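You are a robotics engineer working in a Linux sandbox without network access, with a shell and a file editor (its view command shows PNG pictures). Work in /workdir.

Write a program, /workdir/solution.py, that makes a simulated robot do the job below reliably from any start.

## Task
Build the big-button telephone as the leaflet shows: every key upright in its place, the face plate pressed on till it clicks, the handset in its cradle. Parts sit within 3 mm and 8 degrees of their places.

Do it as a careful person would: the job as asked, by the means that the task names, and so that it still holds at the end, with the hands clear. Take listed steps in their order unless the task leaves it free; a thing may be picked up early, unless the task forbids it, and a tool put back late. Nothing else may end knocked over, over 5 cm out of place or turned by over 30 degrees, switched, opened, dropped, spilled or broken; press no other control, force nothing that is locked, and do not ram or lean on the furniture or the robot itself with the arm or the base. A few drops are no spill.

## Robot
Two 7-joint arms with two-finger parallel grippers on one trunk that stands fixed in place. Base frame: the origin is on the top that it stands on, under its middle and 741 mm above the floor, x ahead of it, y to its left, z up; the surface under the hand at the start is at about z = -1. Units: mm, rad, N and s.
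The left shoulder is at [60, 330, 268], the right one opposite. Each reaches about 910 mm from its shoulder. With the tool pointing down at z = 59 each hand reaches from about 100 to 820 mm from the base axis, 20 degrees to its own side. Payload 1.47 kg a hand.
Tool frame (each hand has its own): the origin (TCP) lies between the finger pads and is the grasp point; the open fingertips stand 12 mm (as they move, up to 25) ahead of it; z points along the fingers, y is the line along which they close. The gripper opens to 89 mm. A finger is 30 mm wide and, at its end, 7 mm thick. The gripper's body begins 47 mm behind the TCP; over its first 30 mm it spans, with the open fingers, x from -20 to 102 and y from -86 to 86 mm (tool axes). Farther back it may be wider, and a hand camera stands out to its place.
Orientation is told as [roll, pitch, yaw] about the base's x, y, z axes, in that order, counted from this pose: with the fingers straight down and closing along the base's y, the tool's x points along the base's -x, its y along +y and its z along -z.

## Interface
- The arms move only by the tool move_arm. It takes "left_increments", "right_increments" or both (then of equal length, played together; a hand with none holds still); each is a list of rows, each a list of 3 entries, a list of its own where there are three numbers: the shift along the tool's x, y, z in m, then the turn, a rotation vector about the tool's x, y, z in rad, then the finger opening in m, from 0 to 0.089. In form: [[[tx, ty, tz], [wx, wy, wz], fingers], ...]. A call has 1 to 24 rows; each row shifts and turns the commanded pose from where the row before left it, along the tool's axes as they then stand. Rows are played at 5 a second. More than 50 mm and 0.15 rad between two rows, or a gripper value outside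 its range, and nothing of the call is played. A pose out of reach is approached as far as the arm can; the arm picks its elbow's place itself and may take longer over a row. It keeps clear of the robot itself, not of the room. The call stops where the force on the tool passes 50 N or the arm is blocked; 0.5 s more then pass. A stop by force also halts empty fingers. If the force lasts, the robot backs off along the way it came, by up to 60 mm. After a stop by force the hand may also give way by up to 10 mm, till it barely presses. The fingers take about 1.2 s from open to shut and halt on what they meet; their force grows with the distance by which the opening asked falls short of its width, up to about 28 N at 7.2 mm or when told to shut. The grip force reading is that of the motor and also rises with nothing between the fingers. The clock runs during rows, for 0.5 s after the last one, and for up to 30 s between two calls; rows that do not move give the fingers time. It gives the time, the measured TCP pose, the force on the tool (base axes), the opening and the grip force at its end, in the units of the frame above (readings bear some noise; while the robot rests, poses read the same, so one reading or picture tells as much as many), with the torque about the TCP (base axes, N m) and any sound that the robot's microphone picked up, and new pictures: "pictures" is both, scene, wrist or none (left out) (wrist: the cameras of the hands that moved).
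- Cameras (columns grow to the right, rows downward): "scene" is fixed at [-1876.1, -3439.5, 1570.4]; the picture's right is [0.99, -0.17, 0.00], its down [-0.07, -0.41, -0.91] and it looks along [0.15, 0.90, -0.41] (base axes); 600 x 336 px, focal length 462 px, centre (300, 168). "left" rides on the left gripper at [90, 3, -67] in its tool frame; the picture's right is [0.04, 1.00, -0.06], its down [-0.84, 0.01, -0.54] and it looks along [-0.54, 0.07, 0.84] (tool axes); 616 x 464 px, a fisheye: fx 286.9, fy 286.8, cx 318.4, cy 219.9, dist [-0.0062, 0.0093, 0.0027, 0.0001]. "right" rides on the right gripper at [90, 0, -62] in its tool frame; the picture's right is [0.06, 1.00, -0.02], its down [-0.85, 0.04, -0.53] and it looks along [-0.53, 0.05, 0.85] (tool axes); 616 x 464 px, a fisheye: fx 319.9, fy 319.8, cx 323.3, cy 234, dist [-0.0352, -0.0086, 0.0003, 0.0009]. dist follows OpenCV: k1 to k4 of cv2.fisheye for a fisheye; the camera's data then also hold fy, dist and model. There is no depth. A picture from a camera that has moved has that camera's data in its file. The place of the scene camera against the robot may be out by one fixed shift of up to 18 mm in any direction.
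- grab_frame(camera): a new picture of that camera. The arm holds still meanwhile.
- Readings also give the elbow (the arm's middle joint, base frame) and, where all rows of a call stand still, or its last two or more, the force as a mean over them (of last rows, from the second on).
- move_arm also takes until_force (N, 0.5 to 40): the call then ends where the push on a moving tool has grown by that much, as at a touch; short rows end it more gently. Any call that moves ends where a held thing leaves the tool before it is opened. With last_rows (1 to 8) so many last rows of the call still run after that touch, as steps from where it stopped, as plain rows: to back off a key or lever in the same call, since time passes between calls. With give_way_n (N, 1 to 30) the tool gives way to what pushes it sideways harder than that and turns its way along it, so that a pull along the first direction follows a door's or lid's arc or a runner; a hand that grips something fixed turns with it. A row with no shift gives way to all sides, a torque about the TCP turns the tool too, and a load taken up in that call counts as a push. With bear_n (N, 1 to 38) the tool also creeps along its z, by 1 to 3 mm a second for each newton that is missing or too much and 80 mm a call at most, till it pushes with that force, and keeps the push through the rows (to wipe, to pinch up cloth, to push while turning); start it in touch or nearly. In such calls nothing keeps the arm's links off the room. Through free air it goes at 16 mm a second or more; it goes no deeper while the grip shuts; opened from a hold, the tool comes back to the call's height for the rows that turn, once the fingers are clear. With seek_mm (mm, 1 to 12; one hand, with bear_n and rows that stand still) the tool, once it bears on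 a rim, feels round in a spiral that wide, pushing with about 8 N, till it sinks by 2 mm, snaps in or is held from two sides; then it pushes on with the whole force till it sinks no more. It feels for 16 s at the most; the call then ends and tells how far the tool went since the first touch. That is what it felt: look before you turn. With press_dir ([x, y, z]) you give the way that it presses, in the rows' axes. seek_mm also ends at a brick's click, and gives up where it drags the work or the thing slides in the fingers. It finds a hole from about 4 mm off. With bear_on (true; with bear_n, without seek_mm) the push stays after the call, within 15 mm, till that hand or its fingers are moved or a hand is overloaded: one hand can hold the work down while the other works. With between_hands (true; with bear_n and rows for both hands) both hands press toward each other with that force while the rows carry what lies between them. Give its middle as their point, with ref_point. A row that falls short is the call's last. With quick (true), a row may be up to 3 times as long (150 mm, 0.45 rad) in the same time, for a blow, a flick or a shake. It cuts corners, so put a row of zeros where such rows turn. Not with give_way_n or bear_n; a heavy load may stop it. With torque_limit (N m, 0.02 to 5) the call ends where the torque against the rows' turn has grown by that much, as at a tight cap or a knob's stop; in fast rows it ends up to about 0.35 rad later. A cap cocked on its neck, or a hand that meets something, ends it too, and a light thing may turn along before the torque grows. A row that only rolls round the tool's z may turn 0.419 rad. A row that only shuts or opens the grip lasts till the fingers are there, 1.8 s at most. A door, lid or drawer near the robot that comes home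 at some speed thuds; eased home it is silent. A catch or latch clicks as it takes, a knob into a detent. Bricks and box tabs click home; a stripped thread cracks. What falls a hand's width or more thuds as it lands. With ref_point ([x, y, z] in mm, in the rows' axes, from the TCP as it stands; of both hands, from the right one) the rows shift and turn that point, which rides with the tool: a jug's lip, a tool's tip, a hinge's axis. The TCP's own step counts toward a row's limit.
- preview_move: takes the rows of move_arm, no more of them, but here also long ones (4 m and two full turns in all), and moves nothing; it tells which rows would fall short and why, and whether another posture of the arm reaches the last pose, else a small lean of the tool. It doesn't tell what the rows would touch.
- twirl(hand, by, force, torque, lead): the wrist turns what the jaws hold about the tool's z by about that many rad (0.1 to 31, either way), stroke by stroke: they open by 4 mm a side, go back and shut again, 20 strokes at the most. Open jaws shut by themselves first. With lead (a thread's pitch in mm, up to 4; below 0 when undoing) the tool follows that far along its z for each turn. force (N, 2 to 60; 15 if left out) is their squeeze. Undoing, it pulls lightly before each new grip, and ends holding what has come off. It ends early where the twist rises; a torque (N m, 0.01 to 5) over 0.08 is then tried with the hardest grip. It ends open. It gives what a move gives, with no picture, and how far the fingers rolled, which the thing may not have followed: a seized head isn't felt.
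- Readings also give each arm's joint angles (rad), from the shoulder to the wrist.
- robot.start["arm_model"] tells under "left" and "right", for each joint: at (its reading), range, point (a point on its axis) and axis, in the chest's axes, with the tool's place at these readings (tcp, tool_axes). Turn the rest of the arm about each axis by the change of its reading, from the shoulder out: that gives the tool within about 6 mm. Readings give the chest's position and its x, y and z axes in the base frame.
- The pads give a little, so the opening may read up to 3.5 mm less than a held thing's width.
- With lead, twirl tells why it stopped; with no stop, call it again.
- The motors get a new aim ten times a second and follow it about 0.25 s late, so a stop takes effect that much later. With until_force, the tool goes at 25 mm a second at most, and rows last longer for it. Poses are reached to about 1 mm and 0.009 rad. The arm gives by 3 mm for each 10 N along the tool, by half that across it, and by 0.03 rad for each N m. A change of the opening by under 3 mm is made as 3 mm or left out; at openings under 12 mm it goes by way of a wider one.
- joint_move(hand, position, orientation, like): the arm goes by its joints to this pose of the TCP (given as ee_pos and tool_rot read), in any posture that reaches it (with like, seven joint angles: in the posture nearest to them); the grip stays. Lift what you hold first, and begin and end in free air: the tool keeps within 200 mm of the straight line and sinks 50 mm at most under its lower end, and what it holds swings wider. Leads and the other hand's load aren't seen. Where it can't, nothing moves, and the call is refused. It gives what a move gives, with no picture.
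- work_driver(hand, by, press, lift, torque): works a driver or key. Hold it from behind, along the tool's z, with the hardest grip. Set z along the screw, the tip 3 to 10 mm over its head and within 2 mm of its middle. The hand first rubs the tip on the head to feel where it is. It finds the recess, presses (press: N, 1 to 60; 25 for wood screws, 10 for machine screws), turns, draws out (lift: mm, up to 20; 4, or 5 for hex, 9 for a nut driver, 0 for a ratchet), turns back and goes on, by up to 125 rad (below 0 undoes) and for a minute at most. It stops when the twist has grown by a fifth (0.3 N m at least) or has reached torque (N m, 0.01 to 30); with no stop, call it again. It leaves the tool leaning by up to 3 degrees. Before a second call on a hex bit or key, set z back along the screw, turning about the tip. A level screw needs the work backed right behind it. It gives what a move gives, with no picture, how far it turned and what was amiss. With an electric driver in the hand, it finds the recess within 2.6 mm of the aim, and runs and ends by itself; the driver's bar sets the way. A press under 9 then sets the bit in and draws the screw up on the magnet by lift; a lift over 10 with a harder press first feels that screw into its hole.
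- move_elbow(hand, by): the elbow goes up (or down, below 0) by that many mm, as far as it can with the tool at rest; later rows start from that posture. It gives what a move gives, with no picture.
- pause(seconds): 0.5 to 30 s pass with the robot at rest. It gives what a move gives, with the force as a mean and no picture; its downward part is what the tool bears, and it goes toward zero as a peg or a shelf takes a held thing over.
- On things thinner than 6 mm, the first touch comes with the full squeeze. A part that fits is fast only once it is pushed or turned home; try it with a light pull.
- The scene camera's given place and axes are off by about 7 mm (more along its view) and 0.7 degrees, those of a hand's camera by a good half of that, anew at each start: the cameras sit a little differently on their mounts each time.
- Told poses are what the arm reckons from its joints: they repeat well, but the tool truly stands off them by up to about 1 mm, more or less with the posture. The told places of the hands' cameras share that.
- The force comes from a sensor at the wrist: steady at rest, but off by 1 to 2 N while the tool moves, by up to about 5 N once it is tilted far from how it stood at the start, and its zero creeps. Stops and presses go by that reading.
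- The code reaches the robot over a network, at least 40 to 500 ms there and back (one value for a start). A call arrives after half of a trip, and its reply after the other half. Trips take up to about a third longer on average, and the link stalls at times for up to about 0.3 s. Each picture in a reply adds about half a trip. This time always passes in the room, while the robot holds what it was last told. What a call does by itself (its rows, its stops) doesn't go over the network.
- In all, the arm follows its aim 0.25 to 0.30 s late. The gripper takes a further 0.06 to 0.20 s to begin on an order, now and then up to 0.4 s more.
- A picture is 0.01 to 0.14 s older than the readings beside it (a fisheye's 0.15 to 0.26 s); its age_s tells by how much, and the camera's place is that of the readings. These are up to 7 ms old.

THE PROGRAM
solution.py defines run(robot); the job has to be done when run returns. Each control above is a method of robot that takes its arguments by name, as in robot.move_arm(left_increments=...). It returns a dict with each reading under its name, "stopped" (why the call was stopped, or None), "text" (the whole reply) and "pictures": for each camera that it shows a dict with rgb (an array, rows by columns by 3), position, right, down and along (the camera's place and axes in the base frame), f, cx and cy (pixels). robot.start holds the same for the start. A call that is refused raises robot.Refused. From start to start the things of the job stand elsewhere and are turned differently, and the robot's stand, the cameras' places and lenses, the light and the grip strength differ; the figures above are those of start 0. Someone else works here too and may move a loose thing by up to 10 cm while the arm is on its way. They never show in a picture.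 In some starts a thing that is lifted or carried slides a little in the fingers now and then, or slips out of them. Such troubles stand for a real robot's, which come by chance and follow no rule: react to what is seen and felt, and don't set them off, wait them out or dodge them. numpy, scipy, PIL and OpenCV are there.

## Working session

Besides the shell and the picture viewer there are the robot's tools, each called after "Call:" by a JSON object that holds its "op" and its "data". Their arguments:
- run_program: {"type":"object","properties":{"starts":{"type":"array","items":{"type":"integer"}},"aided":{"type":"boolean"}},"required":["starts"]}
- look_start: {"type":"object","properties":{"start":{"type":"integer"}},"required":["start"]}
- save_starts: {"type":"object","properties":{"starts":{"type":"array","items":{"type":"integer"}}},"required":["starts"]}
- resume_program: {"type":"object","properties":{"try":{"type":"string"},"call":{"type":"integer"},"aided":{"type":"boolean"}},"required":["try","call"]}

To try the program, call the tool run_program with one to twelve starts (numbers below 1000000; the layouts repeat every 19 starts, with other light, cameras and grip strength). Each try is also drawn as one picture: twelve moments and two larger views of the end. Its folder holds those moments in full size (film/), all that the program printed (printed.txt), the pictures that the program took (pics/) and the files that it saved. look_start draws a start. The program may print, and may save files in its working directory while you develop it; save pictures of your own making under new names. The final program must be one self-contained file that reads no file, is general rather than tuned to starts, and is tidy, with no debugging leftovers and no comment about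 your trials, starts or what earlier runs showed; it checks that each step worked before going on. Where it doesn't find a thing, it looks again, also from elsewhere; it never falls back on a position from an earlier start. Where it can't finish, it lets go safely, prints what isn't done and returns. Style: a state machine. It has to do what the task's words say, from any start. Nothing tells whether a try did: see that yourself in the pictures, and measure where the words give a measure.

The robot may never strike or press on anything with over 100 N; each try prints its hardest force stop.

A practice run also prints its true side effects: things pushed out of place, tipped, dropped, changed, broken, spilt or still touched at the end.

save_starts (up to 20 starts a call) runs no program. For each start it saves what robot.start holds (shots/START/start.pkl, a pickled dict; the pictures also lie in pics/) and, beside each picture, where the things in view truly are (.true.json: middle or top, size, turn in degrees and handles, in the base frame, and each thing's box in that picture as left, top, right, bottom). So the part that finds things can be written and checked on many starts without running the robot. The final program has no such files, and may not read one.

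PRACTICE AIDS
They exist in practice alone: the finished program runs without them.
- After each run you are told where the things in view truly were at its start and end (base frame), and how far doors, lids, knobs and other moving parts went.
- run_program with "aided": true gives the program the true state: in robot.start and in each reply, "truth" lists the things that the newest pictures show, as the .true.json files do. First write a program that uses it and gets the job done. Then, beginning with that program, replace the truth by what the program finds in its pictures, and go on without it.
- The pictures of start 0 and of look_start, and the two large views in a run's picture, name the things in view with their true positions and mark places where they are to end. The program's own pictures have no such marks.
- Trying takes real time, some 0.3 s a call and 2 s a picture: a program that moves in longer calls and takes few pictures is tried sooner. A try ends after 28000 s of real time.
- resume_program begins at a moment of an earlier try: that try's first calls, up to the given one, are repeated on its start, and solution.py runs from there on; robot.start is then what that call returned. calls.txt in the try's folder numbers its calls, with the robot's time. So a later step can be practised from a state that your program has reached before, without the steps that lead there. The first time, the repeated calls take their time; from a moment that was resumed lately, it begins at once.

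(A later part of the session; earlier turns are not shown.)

```bash
cd /workdir && cat src/45_parts.py
```

```text
# --------------------------------------------------------------------------- the parts

TILTS = [np.zeros(3)] + [0.4 * spin(k * np.pi / 3)[0] for k in range(6)]
MOST_TILT = 0.8
MOST_LEAN = 0.25
PLAIN = (-0.22, 0.12), (-0.15, 0.35)


class Part:
    """A loose part. Its frame lies in the middle of its underside; the sizes of each kind are for scale 1.

    SEAT, ENTRY       its place in the housing's frame, and the height over that at which it begins to go in
    TURNS             the turns that leave it looking as it did
    EDGES, FACE       the edges that it is found by, and the height of the main ones
    RAISED            blocks that stand on its face
    LIES_AT           the height of its underside over the mat when it lies loose
    PALE, TINTS       whether it shows light, and bounds on how much greener than red and than blue it is
    CERTAIN, SHOWING  the share of its edges that has to fit where it lies loose, and in its seat
    GRIPS             for each grip the tool's yaw, the x and y between the fingertips, and the width between them
    GRIP_LEVEL        the height that the fingertips come down to; less far if it has dropped into a hollow
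    ROLLS             turns that it may take as it drops, each with a spot and width to pinch along that turn's axis
    CHATTERS          whether it chatters when it is clamped while it still rests on the mat
    HOVER, RELEASE    from where over its seat it is measured against the housing, and how high over it it is let go
    PRESS, CLICKS     the spot where it is pushed home with the fingers' opening for that, and whether it clicks then
    """

    SIZE = SEAT = ENTRY = FACE = EDGES = GRIPS = GRIP_LEVEL = PRESS = TINTS = None
    TURNS = (0.0, np.pi)
    RAISED = ROLLS = ()
    LIES_AT = RELEASE = WEIGHT = 0.0
    HOVER = (0.0, 0.0, 22.0)
    CLICKS = CHATTERS = PALE = False
    CERTAIN, SHOWING = 0.8, 0.55

    def __init__(self, name, scale):
        self.name, self.scale, self.size = name, scale, scale * np.array(self.SIZE)
        self.grip_depth = self.size[2] - scale * self.GRIP_LEVEL
        self.pose, self.certainty = None, 0.0
        self.handled = self.seated = self.tumbled = False
        self.least_certainty, self.misses = self.CERTAIN, []
        self.failed_grasps, self.presses = [], 0

    def forget(self):
        self.pose, self.certainty, self.tumbled = None, 0.0, False

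    def is_ruled_out(self, pose):
        """Tells whether the part was twice thought to be there, and was not."""
        return sum(norm((pose.p - miss)[:2]) < 15 for miss in self.misses) >= 2

    def shows_face(self, eye):
        return eye[2] - self.FACE > 0.25 * norm(eye)

    def edges(self, eye):
        hidden = [Box(*corners).hides(eye, self.EDGES[:, :3], -0.3) for corners in self.RAISED]
        return self.EDGES[~np.any(hidden, axis=0)] if hidden else self.EDGES

    def blocks(self, pose):
        x, y, z = self.SIZE
        body = (-x / 2, -y / 2, 0), (x / 2, y / 2, self.FACE if self.RAISED else z)
        return [Box(*(self.scale * np.array(corners)), pose) for corners in (body, *self.RAISED)]

    def lowest(self, pose):
        return self.blocks(pose)[0].corners[:, 2].min()

    def holds(self):
        """Ways to pinch the part where it lies, as (tool's pose, width, drawback, whether the hold is a rough one)."""
        rises = (0.0, 3.0) if self.handled else (0.0,)
        for (yaw, x, y, width), flip, lean, rise in itertools.product(self.GRIPS, (0.0, np.pi), LEANS, rises):
            spot, width = self.scale * np.array([x, y, self.GRIP_LEVEL + rise]), self.scale * width
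            drawback = (12 + 8 * rise) * abs(lean) + 1.8 * rise + norm(np.subtract((x, y), self.GRIPS[0][1:3])) / 5
            yield self.pose @ pinch(spot, yaw + flip, lean, width), width, drawback, abs(lean) > MOST_LEAN
        for (roll, spot, width), yaw in itertools.product(self.ROLLS, self.TURNS):
            frame = self.pose @ Pose(R=spin(yaw)) @ Pose(self.scale * np.array(spot), turn(roll).T)
            along_axis, width = np.arctan2(-roll[0], roll[1]), self.scale * width
            if frame.tilt < MOST_TILT:
                for flip, lean in itertools.product((0.0, np.pi), LEANS):
                    yield frame @ pinch(np.zeros(3), along_axis + flip, lean, width), width, 3 * abs(lean), True

    def fit(self, pose, views, leeway, reach, axes=np.eye(3), blocks=()):
        """Fits a pose, whose edges may be `reach` mm out, to the views. Gives it with the least share that fits.

        `leeway` tells how far the part may be shifted along the axes and turned about them.
        The told place of each earlier view may be a little out against that of the last.
        """
        models, pivot = [], pose(self.scale * self.FACE * UP)
        for view in views:
            edges = self.edges(pose.local(view.camera.p) / self.scale)
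            models.append(edges[view.sees(pose(self.scale * edges[:, :3]), blocks)])
            if len(models[-1]) < 0.3 * len(edges):
                return pose, 0.0
        cameras, leeway = [view.camera for view in views], np.r_[leeway, [0.3] * 3 * (len(views) - 1)]

        def arrange(unknowns):
            motion = Pose(pivot + axes @ unknowns[:3], turn(axes @ unknowns[3:6])) @ Pose(-pivot)
            earlier = [Pose(camera.p + shift, camera.R) for camera, shift in zip(cameras, unknowns[6:].reshape(-1, 3))]
            return motion @ pose, self.scale, earlier + cameras[-1:]

        sharpness, best = max(view.pixels_per_mm(pivot) for view in views), (pose, 0.0)
        for widest in (reach / 3, reach):
            radii = np.maximum(np.ceil(widest * sharpness * 0.65 ** np.arange(6)), 2)
            unknowns, shares = fit_edges(views, models, arrange, leeway, radii)
            if min(shares) > best[1] + 0.02:
                best = arrange(unknowns)[0], min(shares)
        return best

    def measure(self, views):
        """Where the part lies by two views. A tilt too small to be told from none is taken for none."""
        pose = self.pose
        for reach in (6.0, 3.0):
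            pose, share = self.fit(pose, views, (5, 5, 6, 0.2, 0.2, 0.1), reach)
        trace("free %.2f" % share, pose)  # DEV
        if pose.tilt * self.size.max() < 2.4:
            face = Pose().raised(self.scale * self.FACE)
            level = Pose(pose(face.p), spin(pose.yaw)) @ face.inverse()
            return self.fit(level, views, (5, 5, 6, 1e-5, 1e-5, 0.1), 1.0)
        return pose, share

    def settle(self, rough, view, tilts=TILTS):
        """Fits a roughly known pose to a view, trying these tilts as long as it fits badly."""
        reach, face = 4 + self.size.max() / 15, Pose(rough(self.scale * self.FACE * UP))
        best = self.fit(rough, [view], (10, 10, 4, 0.06, 0.06, 0.2), reach)
        for tilt in tilts:
            if best[1] > 0.88:
                break
            pose = face.moved(0.0, tilt) @ face.inverse() @ rough
            for _ in range(2):
                pose, share = self.fit(pose, [view], (10, 10, 8, 0.3, 0.3, 0.2), reach)
            if share > best[1] + 0.05 and (pose @ rough.inverse()).tilt < MOST_TILT:
                best = pose, share
        return best

    def search(self, view, floor, tilts, rest=Pose()):
        """Looks all over a view for this part, lying as in `rest`. Gives (pose, certainty), the likeliest first."""
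        found, outline = [], placed_edges(self.edges(rest.local(1e3 * UP)), rest, self.scale)
        face = np.median(outline[:, 2])
        spacing, radius = max(self.size.max() / 60, 1.3), self.size.max() / 2
        yaws = np.arange(0, 2 * np.pi / (1 if rest.tilt else len(self.TURNS)), 1.5 * spacing / radius)
        plane = Pose().raised(floor + self.LIES_AT + face - self.lowest(rest))
        for pose, _ in find_outlines(view, outline, plane, yaws, spacing, 5):
            pose, share = self.settle(pose.raised(-face) @ rest, view, tilts)
            if view.sees(pose(rest.local(outline[:, :3]))).mean() > 0.7:
                found.append((self.right_way_round(view, pose), share - self.colour_misfit(view, pose)))
        return sorted(found, key=lambda entry: -entry[1])

    def right_way_round(self, view, pose):
        """The pose, turned as the print on the part tells where its edges do not."""
        return pose

    def colour_misfit(self, view, pose):
        """How far the colour of the part's face is from an even one within its TINTS; of its back, from a PLAIN one."""
        plain = pose.tilt > MOST_TILT and (self.PALE or not self.shows_face(pose.local(view.camera.p)))
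        depth, share, tints = (6.0, 0.28, PLAIN) if plain else (0.0, 0.36, self.TINTS)
        top = plane_grid(pose @ Pose((self.size - depth) * UP), *share * self.size[:2], 2.5)
        red, green, blue = np.log(np.maximum(view.colours(top)[view.sees(top)], 0) + 10).T
        if not tints or not len(green):
            return 0.0
        self.last = np.median(green - red), np.median(green - blue), np.std(red - blue), np.std(green)  # DEV
        excesses = [np.std(green) - 0.17, plain * (np.log(0.75 * np.median(view.rgb[..., 1]) + 10) - np.median(green))]
        for tint, (low, high) in zip((green - red, green - blue), tints):
            excesses += [low - np.median(tint), np.median(tint) - high, 3 * (np.std(tint) - 0.05)]
        return 3 * max(0.0, *excesses)


class Board(Part):
    SIZE, FACE, LIES_AT, WEIGHT = (105.9, 51.7, 10.0), 1.7, 7.0, 0.3
    SEAT, ENTRY, SHOWING = Housing.BOARD_POCKET - 11.4 * UP, 11.4, 0.35
    TURNS, PALE = (0.0,), True
    RAISED = [((-36.4, -16.3, 1.7), (36.4, 16.3, 10.0))]
    GRIPS, GRIP_LEVEL = [(0.0, 0.0, 0.0, 32.6)], 3.2
    PRESS = (0.0, 0.0, 10.0), 23.0
    EDGES = np.vstack([rectangle_edges(FACE * UP, SIZE, LESS_GREEN, 2.5),
                       rectangle_edges(10.0 * UP, (72.7, 32.7), ANY_CHANGE, 8.0),
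                       circle_edges(np.array([45.2, 13.4, 9.8]), 3.8, LESS_BLUE, 10),
                       circle_edges(np.array([-45.2, -13.4, 9.8]), 3.8, LESS_BLUE, 10)])
    CHIPS = np.array([(-28.8, 21.0, FACE), (47.4, -8.7, FACE), (22.5, 0.6, FACE), (17.1, -22.2, FACE)])

    def right_way_round(self, view, pose):
        return max((pose, pose @ Pose(R=spin(np.pi))),
                   key=lambda turned: np.sum(view.colours(turned(self.scale * self.CHIPS)) @ LESS_GREEN))


class Speaker(Part):
    SIZE, FACE = (34.4, 34.4, 11.0), 11.0
    SEAT, ENTRY = Housing.SPEAKER_RING, 3.8
    TURNS = tuple(np.arange(12) * np.pi / 6)
    GRIPS, GRIP_LEVEL = [(yaw, 0.0, 0.0, 34.2) for yaw in TURNS[:6]], 4.5
    ROLLS = [((np.pi / 2, 0, 0), (0.0, -8.0, 5.5), 34.2), ((np.pi, 0, 0), (0.0, 0.0, 9.0), 34.2)]
    PRESS, CERTAIN = ((0.0, 0.0, FACE), 18.0), 0.87
    EDGES = np.vstack([circle_edges(FACE * UP, 17.2, DARKER), circle_edges(FACE * UP, 15.2, LIGHTER),
                       circle_edges(FACE * UP, 4.3, DARKER, 16)])
    RIMS = np.array([spin(k * np.pi / 8) @ (17.3, 0.0, z) for k in range(16) for z in (0.3, 10.7)])

    def edges(self, eye):
        rims = self.RIMS[::2] if eye[2] < -0.6 * norm(eye) else self.RIMS
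        return self.EDGES if self.shows_face(eye) else outline_edges(rims, 0.0, eye, ANY_CHANGE, 2.0)


class Display(Part):
    SIZE, FACE = (66.9, 26.8, 17.3), 17.3
    SEAT, ENTRY = Board.SEAT + Board.FACE * UP, 8.3
    GRIPS, GRIP_LEVEL = [(0.0, x, 0.0, 26.8) for x in (0.0, -22.0, 22.0)], 9.5
    ROLLS = [((np.pi / 2, 0, 0), (0.0, -2.0, 11.0), 66.9), ((np.pi, 0, 0), (0.0, 0.0, 12.0), 66.9)]
    PRESS = (0.0, 0.0, FACE), 13.0
    PALE, CERTAIN, TINTS = True, 0.68, ((-0.2, 0.17), (0.05, 0.42))
    EDGES = np.vstack([rectangle_edges(FACE * UP, SIZE, ANY_CHANGE, 2.0),
                       rectangle_edges(FACE * UP, (61.6, 21.2), LESS_YELLOW, 2.5)])

    def edges(self, eye):
        """Close under the hand the shiny frame mirrors the fingers, so that any colour may show on it."""
        if not self.shows_face(eye):
            corners = self.blocks(Pose())[0].corners / self.scale
            facing = corners[:, 1] * eye[1] > 0 if abs(eye[1]) > -eye[2] else corners[:, 2] < 1
            return outline_edges(corners[facing], 0.0, eye, ANY_CHANGE, 2.0)
        return self.EDGES if eye[2] > 130 else self.EDGES * (np.arange(12) < 9)


class Plate(Part):
    SIZE, FACE, LIES_AT, WEIGHT = (121.4, 175.3, 16.2), 3.0, 6.0, 0.8
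    SEAT, ENTRY = np.array([33.7, 0.35, 0.0]), 13.0
    TURNS = (0.0,)
    RAISED = [((-43.0, 21.2, 3.0), (43.0, 34.8, 16.2))]
    GRIPS, GRIP_LEVEL = [(0.0, 0.0, 28.0, 13.6)], 5.8
    PRESS = (0.0, 28.0, 16.2), 0.0
    CLICKS = CHATTERS = True
    EDGES = np.vstack([rectangle_edges(FACE * UP, SIZE, ANY_CHANGE),
                       rectangle_edges(np.array([0.0, 54.6, FACE]), (69.0, 28.9), LIGHTER)]
                      + [rectangle_edges(np.array([32.0 * i, 3.6 - 25.0 * j, 3.0]), (27.1, 20.4), LIGHTER, 7.0)
                         for i in (-1, 0, 1) for j in range(4)])


class Handset(Part):
    SIZE, FACE, WEIGHT = (46.0, 178.0, 40.0), 34.0, 1.5
    SEAT, ENTRY = Housing.SPEAKER_RING - 7.7 * UP, 7.7
    GRIPS, GRIP_LEVEL = [(np.pi / 2, 0.0, y, 46.0) for y in (0.0, -20.0, 20.0)], 20.0
    ROLLS = [((0, np.pi / 2, 0), (-6.0, 63.5, 2.0), 49.0), ((0, np.pi / 2, 0), (-6.0, -63.5, 2.0), 49.0),
             ((0, np.pi, 0), (0.0, 63.5, 16.0), 49.0)]
    HOVER, PRESS = (-70.0, 0.0, 30.0), ((0.0, 0.0, 40.0), 20.0)
    PALE, CERTAIN, TINTS = True, 0.9, PLAIN
    CORE = np.array([(x, end * y, z) for x in (-21, 21) for end in (-1, 1)
                     for y, z in ((0.5, 38.0), (73.0, 34.0), (87.0, 22.0), (86.0, 2.0))])

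    def edges(self, eye):
        edges = outline_edges(self.CORE, 2.0, eye, ANY_CHANGE, 3.0)
        return edges[(edges[:, 2] > 15) | (abs(edges[:, 1]) > 46)]


LEGENDS = """\
                   |                   |        ..         |          ...      |                   |                   |
       .+++:       |      .:+++:.      |      :++++:.      |         .+++:     |    .:++:++++:     |       :::::.      |
     .:####:       |     :+#####+:     |    .+######+.     |        .+###:     |    .########+     |     .:#####+.     |
    .+#####:       |    .+##+++##+.    |    :###+:+##+     |        :####:     |    .##++++++:     |     :###++##:     |
    .##:+##:       |    :##+. .+##.    |    :##:  :##+.    |       .#####:     |    :##+           |    .+#+. .+#:     |
    .:. +##:       |    .:+:   +##:    |    .::.  .##+.    |      .+#++##:     |    :##:           |    :##:   ..      |
        +##:       |          .+##.    |        ..:##+     |      :##::##:     |    :##+:++:.      |    :##:.::.       |
        +##:       |         .+##+.    |       :+###+.     |     .##: :##:     |    :#######+:     |    +##+####+.     |
        +##:       |        .+##+.     |       :###+:      |    .+#+. :##:     |    :###++###+.    |    +####+###+.    |
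        +##:       |       .+##+:      |       .:++##+     |    :##.  :##:     |    :++:. .+##:    |    +##+..:+##.    |
        +##:       |      :+##+.       |          .+##.    |   .+#+:::+##+:.   |           +##:    |    :##:   +##:    |
        +##:       |     :+##:.        |    :::    +##:    |   :###########:   |     ..    :##:    |    :##:   +##:    |
        +##:       |    .+##:.         |   .+##:  .+##:    |   .++++++####+.   |    +#+.  .+##:    |    :##+. .+##:    |
    ..::+##:::.    |    :###+:++::.    |    :###+++##+.    |    ......+##:.    |    +##+::+##+.    |    .+##+:+##+.    |
    :#########+    |    +#########:    |    .+######+:     |          :##:     |    .+######+:     |     .+######:     |
    .+##+##+##+    |    :+++++++++:    |      :++++:.      |          :++:     |     .:+##++.      |      .++##+:      |
      .. ......    |     ..........    |        ...        |           ..      |       ....        |        ...        |
                   |    :: .::. .::.   |   .::..::..:::.   |    .:::... ...    |    .:.......      |  .:..:.:....::.   |
                   |   .:+.:+:::::..   |   ::.::::..::.    |    ::...::::::    |     :::::.::      |  :+::+:+::::::+.  |
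   .++++++++++:    |   :++::+:+:+.     |   :: ::+:..+::.   |    ::.::++++::    |     ::++:.::      |  .+::+::::::..:.  |
    .:.::.::::.    |   :::::::+:+::.   |   :+:::::..:..    |    :::+:+::+::    |   .::::::::+..    |  .:+:::::+::..:.  |
                   |   :..:.:::..::.   |   .::...:...      |    .:::.:..::.    |   .::.:..::++:    |  ..:.:...:..::.   |
                   |                   |                   |                   |                   |                   |
                   |         .         |                   |                   |                   |        .    .     |
    :+++++++++:    |      ::+++:.      |      .:+++:       |                   |      .:+++:.      |       :+.  :+.    |
    :#########+    |     :######+:     |     :######+      |                   |     .+#####+.     |       +#. .+#.    |
    :+++++++##:    |    .###::+##+.    |    .###+++##:     |        ..         |    .+##+++##:     |      .++. .#+     |
          .+#+.    |    :##+  .+##.    |    :##+. :##+.    |        +#.        |    .##+. :##+.    |     ..#+. :#+     |
          :##:     |    :##+  .+##.    |    +##:   +##.    |      :++#++.      |    :##:  .+##.    |    :++##++###+.   |
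         .##+.     |    .+#+. :##+.    |    +##:   +##:    |      :####+.      |    :##:   +##:    |    +###++###++.   |
         +##:      |     :+##+##+.     |    :##+  .+##:    |      .+###.       |    +##:   +##:    |     .+#. .++.     |
        :##+       |     .+#####+.     |    :###+:+###:    |      .#++#:       |    +##:   +##:    |     .++  .#+      |
       .+##.       |    .+#+:::##+.    |     +#####+##:    |       :..:.       |    +##:   +##:    |     :#+. :#+.     |
       :##+.       |    :##:   +##:    |      :+++:+##:    |                   |    :##:   +##:    |   .+###++###+:    |
       +##:        |    +##:   :##:    |           +##.    |                   |    :##:  .+##.    |   .+##+++##++:    |
      .+##.        |    +##:   +##:    |    .++:  :##+.    |                   |    .##+. .##+.    |    .++. .#+..     |
      .##+.        |    :##+:.:###:    |    .###::+##:     |                   |     +##+:+##:     |    .#+  .#+       |
      :##+         |    .+#######:     |     :######+.     |                   |     .+#####+.     |    :#:  :#:       |
      :##+         |     .:+++++:.     |      :++++:.      |                   |      .++++:.      |    :+.  :+.       |
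       ...         |        ...        |         .         |                   |        ...        |     .    .        |
   .:.........:.   |   .::::. ::. ..   |...:..:......:..:: |                   |        ..         |                   |
  .::::::::::::.   |    :+.+:.+:+.:.   |.::+::::+:.:::..:: |     .. ..  ..     |       .:+:        |     ..........    |
  .+:::.::+:::::   |    :: :: :::::.   |.+::::.:+: .+: .:. |   .:+++++++++:    |       .:+:.       |    :+++++++++:    |
  .:. :::::.::::   |    :+ ::.+.:+:    | :+:+:.::: .:..::. |    ::::::::::.    |        .:.        |    .:::::::::.    |
       .:     .    |    .. .::: .:.    | ::.:...... . .:::.|                   |         .         |                   |
                   |                   |                   |                   |                   |                   |
"""


def legend_picture(number, spacing, half, yaw=0.0):
    """A key's legend on a square grid as that of plane_grid, and where on the grid the key's top is."""
    block, column = divmod(number, 6)
    lines = LEGENDS.splitlines()[23 * block:23 * block + 23][::-1]
    drawn = np.array([[" .:+#".index(mark) / 4 for mark in line[20 * column:20 * column + 19]] for line in lines])
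    x, y, _ = plane_grid(Pose(R=spin(-yaw)), half, half, spacing).astype(np.float32).transpose(2, 0, 1)
    picture = cv2.remap(drawn.astype(np.float32), x / 0.75 + 9, y / 0.75 + 11, cv2.INTER_CUBIC)
    return picture, (abs(x) < 11.0) & (abs(y) < 8.0)


class Key(Part):
    SIZE, FACE = (25.9, 18.9, 13.2), 13.2
    ENTRY, CERTAIN = 9.8, 0.86
    TURNS = (0.0,)
    GRIPS, GRIP_LEVEL = [(0.0, 0.0, 0.0, 19.0), (np.pi / 2, 0.0, 0.0, 26.0)], 7.1
    RELEASE, PRESS = 5.5, ((0.0, 0.0, FACE), 0.0)
    CORE = Box((-10.95, -7.45, 1.8), (10.95, 7.45, 11.1)).corners
    STEM = np.array([(-3.4, -2.3, -1.0), (3.4, 2.3, 9.5)])
    SKEWS, DEPTHS = (0.0, 0.35, -0.35, 0.7, -0.7), (15.0, 11.5, 9.5, 7.0, 4.5, 3.0)
    SIGNS = "123456789*0#"

    def __init__(self, number, scale):
        super().__init__(f"key {self.SIGNS[number]}", scale)
        row, column = divmod(number, 3)
        self.number, self.SEAT = number, Housing.KEYPAD + np.r_[Housing.KEY_PITCH * (column - 1, 1.5 - row), 0.8]
        picture = cv2.GaussianBlur(legend_picture(number, 0.1, 9.0)[0], (0, 0), 2)
        rims = cv2.findContours(np.uint8(picture > 0.45), cv2.RETR_LIST, cv2.CHAIN_APPROX_NONE)[0]
        x, y = np.vstack(rims)[::9, 0].T
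        slope_y, slope_x = np.gradient(picture)
        inward = np.column_stack([slope_x[y, x], slope_y[y, x], 0 * x])
        bold = norm(inward, axis=1) > 0.048
        inward /= norm(inward, axis=1, keepdims=True)
        self.legend = np.column_stack([0.1 * x - 9, 0.1 * y - 9, 0 * x + self.FACE, np.cross(UP, inward), inward,
                                       np.tile(LIGHTER, (len(x), 1))])[bold]

    def edges(self, eye):
        outline = outline_edges(self.CORE, 2.0, eye, LIGHTER, 1.4)
        return np.vstack([outline, self.legend]) if self.shows_face(eye) else outline

    def holds(self):
        """A key may lie any way up. Rough holds take what stands highest of it, even askew, with the pads upright."""
        if not self.tumbled:
            yield from (hold for hold in super().holds() if not hold[-1])
        surface = self.blocks(self.pose)[0].surface(2.0)
        sides = [(way * axis, size) for axis, size in zip(self.pose.R.T, self.size) for way in (1, -1)]
        for (axis, size), askew, depth in itertools.product(sides, self.SKEWS, self.DEPTHS):
            yaw, level = np.arctan2(-axis[0], axis[1]) + askew, surface[:, 2].max() - depth
            upper = surface[surface[:, 2] > level]
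            if abs(axis[2]) > 0.6 or np.ptp(upper @ axis) < size - 0.1:
                continue
            x, y, _ = (upper @ spin(yaw)).T
            for lean, aside in itertools.product(LEANS, (0.0, 10.5, -10.5)):
                tool = pinch(spin(yaw) @ (x.mean() + aside, (y.min() + y.max()) / 2, level), yaw, lean, np.ptp(y))
                drawback = np.hypot(12 * askew, 22 * axis[2]) + 50 / depth + (4 + abs(aside)) * (abs(lean) + 0.3)
                yield tool, np.ptp(y), drawback, True


class LegendReader:
    """Finds keys in a view and tells them apart by their legends."""

    SPACING, HALF, SHIFTS = 0.75, 13.5, 5
    YAWS = np.radians(np.arange(0, 360, 7.5))

    def __init__(self, scale):
        self.scale = scale
        drawn = [legend_picture(number, self.SPACING, self.HALF, yaw) for number in range(12) for yaw in self.YAWS]
        self.side = len(drawn[0][0])
        self.masks = np.array([mask.ravel() for _, mask in drawn[:len(self.YAWS)]], np.float32)
        bank = np.array([cv2.GaussianBlur(picture, (0, 0), 0.7) for picture, _ in drawn]).reshape(12, *self.masks.shape)
        bank = self.masks * (bank - ((bank * self.masks).sum(2) / self.masks.sum(1))[..., None])
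        self.bank = bank / norm(bank, axis=2, keepdims=True)

    def read(self, view, top):
        """Reads a key's top that lies near the origin of the frame `top`.

        Gives (certainty, number, pose) for the best reading and for the best one the other way round.
        """
        spacing = self.SPACING * self.scale
        half = spacing * (self.side // 2 + self.SHIFTS)
        grey = view.colours(plane_grid(top, half, half, spacing)).min(2)
        patches = np.lib.stride_tricks.sliding_window_view(grey - grey.mean(), (self.side, self.side))
        patches = patches.reshape(-1, self.side ** 2).T
        spread = self.masks @ patches ** 2 - (self.masks @ patches) ** 2 / self.masks.sum(1)[:, None]
        scores, readings = self.bank @ patches / np.sqrt(np.maximum(spread, 0) + 1000), []
        for _ in range(2):
            number, yaw, shift = np.unravel_index(scores.argmax(), scores.shape)
            y, x = np.array(divmod(shift, 2 * self.SHIFTS + 1)) - self.SHIFTS
            pose = top @ Pose((spacing * x, spacing * y, -self.scale * Key.FACE), spin(self.YAWS[yaw]))
            readings.append((float(scores.max()), int(number), pose))
            scores[:, np.cos(self.YAWS - self.YAWS[yaw]) > -0.9] = 0.0
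        return readings

    def prints(self, view, floor):
        """The spots in a view that look like light print on a dark key."""
        grid = view.grid_on(Pose().raised(floor + self.scale * Key.FACE), self.scale)
        grey = np.maximum(view.colours(grid), 0).mean(2)
        ground = cv2.morphologyEx(grey, cv2.MORPH_OPEN, disc(9))
        likeness = cv2.GaussianBlur(grey - ground, (0, 0), 3.5) / (cv2.dilate(ground, disc(11)) + 10) * view.sees(grid)
        return [grid[cell] for cell in peaks_of(likeness, 40, 12) if likeness[cell] > 0.18]

    def confirm(self, view, key, pose):
        """How well the legend that shows there agrees with a key in this pose."""
        for likeness, number, legend in self.read(view, pose @ Pose(key.size * UP)):
            if number == key.number and legend.R[:, 0] @ pose.R[:, 0] > 0.95:
                return likeness
        return 0.0

    def identify(self, view, spot, keys):
        """Gives (certainty, key, pose) for the key whose legend and outline fit best at a spot."""
        best = 0.0, None, None
        for tilts in (TILTS[:1], TILTS):
            pairs = sorted((self.read(view, Pose(spot, turn(tilt))) for tilt in tilts), key=lambda pair: -pair[0][0])
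            clearest, _, pose = pairs[0][0]
            spot = pose(self.scale * Key.FACE * UP)
            for likeness, number, rough in itertools.chain(*pairs[:2]):
                key = keys[number]
                if likeness > max(0.7, clearest - 0.12) and view.sees(rough(key.scale * key.CORE[1::2])).all():
                    pose, share = key.settle(rough, view, TILTS[:1])
                    certainty = 0.3 * share + 0.7 * self.confirm(view, key, pose)
                    if certainty > best[0]:
                        best = certainty, key, pose
                        self.last = (certainty - 0.3 * share) / 0.7, share  # DEV
            if best[0] > 0.935 or clearest < 0.5:
                break
        return best
```

```bash
cd /workdir && cat src/20_arm.py; cat dev/t_spk.py; cat dev/t_false.py; cat dev/ed.py
```

```text
# --------------------------------------------------------------------------- arms

WIDE_OPEN = 89.0
ROWS_A_CALL = 24
TWIST_LIMIT, EASY_TWIST = np.radians(186), np.radians(172)
WRIST_REACH = (150.0, 640.0)
TUCKED_SWIVEL = 2.7
LEANS = (0.0, 0.18, -0.18, 0.35, -0.27, -0.38, 0.5, -0.5, -0.62, 0.75, 1.0)


def tip_length(opening):
    """How far the fingertips stand ahead of the TCP; they swing on 55 mm links."""
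    return np.sqrt(55.0 ** 2 - (opening / 2 - 9.0) ** 2) - 30.3


def finger_blocks(opening):
    tip, inner = tip_length(opening), opening / 2
    return [block for side in (1, -1) for block in (
        Box((-15, side * inner, tip - 46), (15, side * (inner + 7), tip)),
        Box((-8, side * inner, tip - 46), (8, side * (inner + 14), tip - 8)))]


def hand_blocks(opening):
    """The finger links, the gripper's body, the wrist and the camera."""
    tip, inner = tip_length(opening), opening / 2
    links = [block for side in (1, -1) for block in (
        Box((-16, side * inner, -50), (18, side * (inner + 26), tip - 32)),
        Box((-16, side * 10, -70), (18, side * (inner / 2 + 64), tip - 52)))]
    return links + [Box((-21, -60, -77), (28, 60, -47)), Box((-32, -60, -150), (32, 60, -77)),
                    Box((-42, -42, -290), (42, 42, -120)), Box((70, -18, -95), (106, 18, -47))]


@functools.lru_cache(maxsize=None)
def hand_points(opening):
    """Points all over the hand, in the tool's frame."""
    return np.vstack([block.surface(5.0) for block in finger_blocks(opening)]
                     + [block.surface(18.0) for block in hand_blocks(opening)])


def tool_axes(yaw, lean=0.0):
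    """Fingers down, leaning about the line along which they close; above zero this lifts the camera."""
    return spin(yaw) @ turn((0.0, lean, 0.0)) @ FINGERS_DOWN


def pinch(point, yaw, lean, width):
    """The tool's pose with the pads over a point and their lowest corner level with it."""
    middle = point + 15 * (np.cos(lean) + abs(np.sin(lean))) * UP
    return Pose(middle, tool_axes(yaw, lean)) @ Pose((0.0, 0.0, 15 - tip_length(width)))


class Arm:
    """One arm: keeps track of its commanded pose and turns poses into rows."""

    def __init__(self, robot, side):
        self.robot, self.side = robot, side
        self.outward = 1 if side == "left" else -1
        self.shoulder = np.add(robot.start["chest position"], robot.start["arm_model"][side]["point"][1])
        self.parking = Pose((480.0, 440.0 * self.outward, 330.0), tool_axes(np.pi))
        self.reply = robot.start
        self.aim = self.pose
        self.opening = min(self.width + 0.2, WIDE_OPEN)
        self.mount_error = Pose()
        self.clicked = self.tucked = False
        self.trail = collections.deque(maxlen=80)
        self.camera_in_tool = self.pose.inverse() @ View(self).camera

    def reading(self, name):
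        return np.array(self.reply[f"{self.side}_{name}"], float)

    @property
    def pose(self):
        axes = Rotation.from_euler("xyz", self.reading("tool_rot")).as_matrix() @ FINGERS_DOWN
        return Pose(self.reading("ee_pos"), axes)

    @property
    def width(self):
        return float(self.reading("gripper_width"))

    @property
    def force(self):
        return self.reading("contact_force")

    def wrist(self, pose):
        return pose((0.0, 0.0, -247.0))

    def heading(self, pose):
        x, y, _ = self.wrist(pose) - self.shoulder
        return np.arctan2(y, x)

    def reach_margin(self, pose):
        """How far the wrist joint is from the nearest and the farthest that it can go."""
        span = pose.R.T @ (self.wrist(pose) - self.shoulder)
        distance = np.hypot(norm(span[:2]) - 76.0, span[2])
        return min(distance - WRIST_REACH[0], WRIST_REACH[1] - distance)

    def twist(self, pose):
        """The last joint's turn for this pose, 0 with the camera on the side away from the shoulder."""
        return wrap(lean_and_yaw(pose.R @ FINGERS_DOWN)[1] - self.heading(pose) + np.pi)

    def twist_now(self):
        joint = self.outward * self.reading("joint angles")[6]
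        return joint + wrap(self.twist(self.aim) - joint)

    def twist_after(self, twist, pose):
        """The twist at `pose`, reached the short way round if the last joint allows it."""
        nearest = twist + wrap(self.twist(pose) - twist)
        return nearest if abs(nearest) <= TWIST_LIMIT else self.twist(pose)

    def rows(self, poses):
        rows = []
        for before, after in zip([self.aim] + poses, poses):
            step = before.inverse() @ after
            rows.append([(step.p / 1000).tolist(), turn_vector(step.R).tolist(), self.opening / 1000])
        return rows

    def can_follow(self, poses):
        """Asks the robot whether the arm would get through these poses, less those that matter least to the way."""
        poses, track = list(poses), np.array([np.r_[pose.p, 50 * pose.R.ravel()] for pose in [self.aim] + poses])
        while len(poses) > ROWS_A_CALL:
            steps = norm(np.diff(track, axis=0), axis=1)
            least = np.argmin(steps[1:] + steps[:-1] - norm(track[2:] - track[:-2], axis=1))
            track = np.delete(track, least + 1, axis=0)
            del poses[least]
        try:
            reply = self.robot.preview_move(**{f"{self.side}_increments": self.rows(poses)})
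        except self.robot.Refused:
            return False
        trace("preview", reply["text"]) if "fall short" in reply["text"] else None  # DEV
        return "fall short" not in reply["text"]

    def play(self, poses, opening=None, settle=0, picture=False, **options):
        """Goes through the poses, one a row, then rests for `settle` rows. Tells why it stopped, if it did."""
        if opening is not None:
            self.opening = float(np.clip(opening, 0, WIDE_OPEN))
        poses = list(poses) or [self.aim]
        poses += [poses[-1]] * max(settle, 3 * picture)
        while poses:
            now, poses = poses[:ROWS_A_CALL], poses[ROWS_A_CALL:]
            if picture and not poses:
                options["pictures"] = "wrist"
            self.reply = self.robot.move_arm(**{f"{self.side}_increments": self.rows(now)}, **options)
            trace_move(self, now, options)  # DEV
            self.clicked |= bool(re.search("heard:.*(snap|click)", self.reply["text"]))
            short = "out of reach" in self.reply["text"] or norm(self.pose.p - now[-1].p) > 8
            stopped = self.reply["stopped"] or ("the arm fell short" if short else None)
            if stopped or "bear_n" in options or "give_way_n" in options:
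                self.aim = self.pose
                return stopped
            self.aim = now[-1]
        return None

    def trust_readings(self):
        """In free air the commanded pose lies within the arm's resolution of the measured one."""
        pose = self.pose
        shift = np.clip(0.8 * (self.aim.p - pose.p), -0.7, 0.7)
        rotation = np.clip(0.9 * turn_vector(self.aim.R @ pose.R.T), -0.007, 0.007)
        self.aim = pose.moved(shift, rotation)

    def correction(self, target):
        """The aim that takes up what the tool is off a target by more than the arm's resolution, or None."""
        shift, rotation = (target.p - self.pose.p) * (1, 1, 0), turn_vector(target.R @ self.pose.R.T)
        shift, rotation = shift * (abs(shift) > 0.6), rotation * (abs(rotation) > 0.0055)
        return self.aim.moved(shift, rotation) if shift.any() or rotation.any() else None

    def line(self, *targets, step=30.0):
        """Poses along straight lines from the commanded pose through the targets."""
        poses = []
        for start, end in zip((self.aim,) + targets, targets):
            shift, rotation = end.p - start.p, turn_vector(end.R @ start.R.T)
            count = int(np.ceil(max(norm(shift) / step, norm(rotation) / 0.145) - 1e-4))
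            poses += [start.moved(shift * k / count, rotation * k / count) for k in range(1, count + 1)]
        return poses or [self.aim]

    def go(self, *targets, step=30.0, **options):
        return self.play(self.line(*targets, step=step), **options)

    def grip(self, opening):
        self.play([], opening=opening)

    def bear(self, force):
        """Pushes straight down with this force, giving way sideways."""
        self.play([], settle=4, bear_n=force, give_way_n=1.0, press_dir=(-UP @ self.aim.R).tolist())

    def ease(self):
        """Takes a push off step by step; let go at once, the bent arm would spring sideways."""
        for force in (26.0, 18.0, 11.0, 5.0, 1.0):
            if self.force[2] > 1.2 * force + 1.5:
                self.bear(force)

    @property
    def elbow_swing(self):
        return abs(self.reading("joint angles")[2])

    def swivel(self, angle):
        """Takes up, in free air, the posture with the elbow upright and the shoulder's bulge turned by this angle."""
        heading, twist = self.outward * self.heading(self.aim), self.outward * self.twist(self.aim)
        joints = [float(angle - heading), -0.2, -angle, 1.9, 0.0, 1.4, float(twist)]
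        with contextlib.suppress(self.robot.Refused):
            self.reply = self.robot.joint_move(hand=self.side, position=self.reading("ee_pos").tolist(),
                                               orientation=self.reading("tool_rot").tolist(), like=joints)
            trace_move(self, [self.aim], {"swivel": angle})  # DEV
            self.aim, self.tucked = self.pose, angle > 0

    def look(self):
        """The newest picture of this hand's camera, taken now unless the last move brought one."""
        if self.side not in self.reply["pictures"]:
            self.reply = {**self.reply, "pictures": self.robot.grab_frame(camera=self.side)["pictures"]}
        return trace_view(View(self))  # DEV
        return View(self)
import sys; sys.path.insert(0, "/workdir/dev")
from off import *
S = steps("041_start6146"); B, _ = bench_of(S[0]["snap"]); p = B.parts[1]; c = np.array([497, 305, 10.]); ims = []; labels = []
for f in sorted(glob.glob("runs/044_start8084/pics/*t.png"))[2:60]:
    v = pic_view(f)
    if not v.sees(c[None]).all(): continue
    found = p.search(v, B.housing.floor, TILTS)
    near = [(pose, s) for pose, s in found if norm((pose.p - c)[:2]) < 15]
    print(f[-14:], v.camera.p.round(), near[:1], [round(s, 2) for _, s in found])
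    if norm((v.camera.p - c)[:2]) < 200: ims.append(crop(v, c, 32, 4, [near[0][0](p.scale * p.EDGES[:, :3])] if near else [])); labels.append(f[-14:-4])
save("a.png", tile(ims[:8], 4, labels[:8]))
import sys; sys.path.insert(0, "/workdir/dev")
from tum import *
def one(run):
    out = []
    for k, (run, s, V, B, p, spot, t) in enumerate(tcases(run)):
        p.pose = B.find_tumbled(V, p, spot); good = B.last[0]
        q = Key(11 if p.number < 11 else 10, p.scale)
        if not p.pose: continue
        d = B.housing.pose.p - spot; sp = spot + 40 * d / norm(d)
        B.find_tumbled(V, q, sp); sc, pose = B.last
        near = min(norm(pose(p.size * UP / 2) - x["centre"]) for n, x in V[-1].truth.items() if "keycap" in n)
        if near > 10: out.append((good, sc))
    return out
R = np.array(pmap(one, runs("020_start29,020_start36,020_start7,020_start5")))
for i in (0, 1):
    o = R[np.argsort(R[:, i].sum(1)), i]; print(np.c_[o, o.sum(1)][:6] if i == 0 else np.c_[o, o.sum(1)][-8:])
print(len(R), np.median(R[:, 1].sum(1)))
import glob
def sub(f, a, b):
    f = glob.glob(f"/workdir/src/{f}*.py")[0] if not f.endswith(".py") else f
    s = open(f).read(); assert s.count(a) == 1, (f, s.count(a), a); open(f, "w").write(s.replace(a, b, 1))
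def between(f, a, b, new):
    """replaces from the start of a up to the start of b"""
    f = glob.glob(f"/workdir/src/{f}*.py")[0] if not f.endswith(".py") else f
    s = open(f).read(); i = s.index(a); j = s.index(b, i + 1) if b else len(s); open(f, "w").write(s[:i] + new + s[j:])
```

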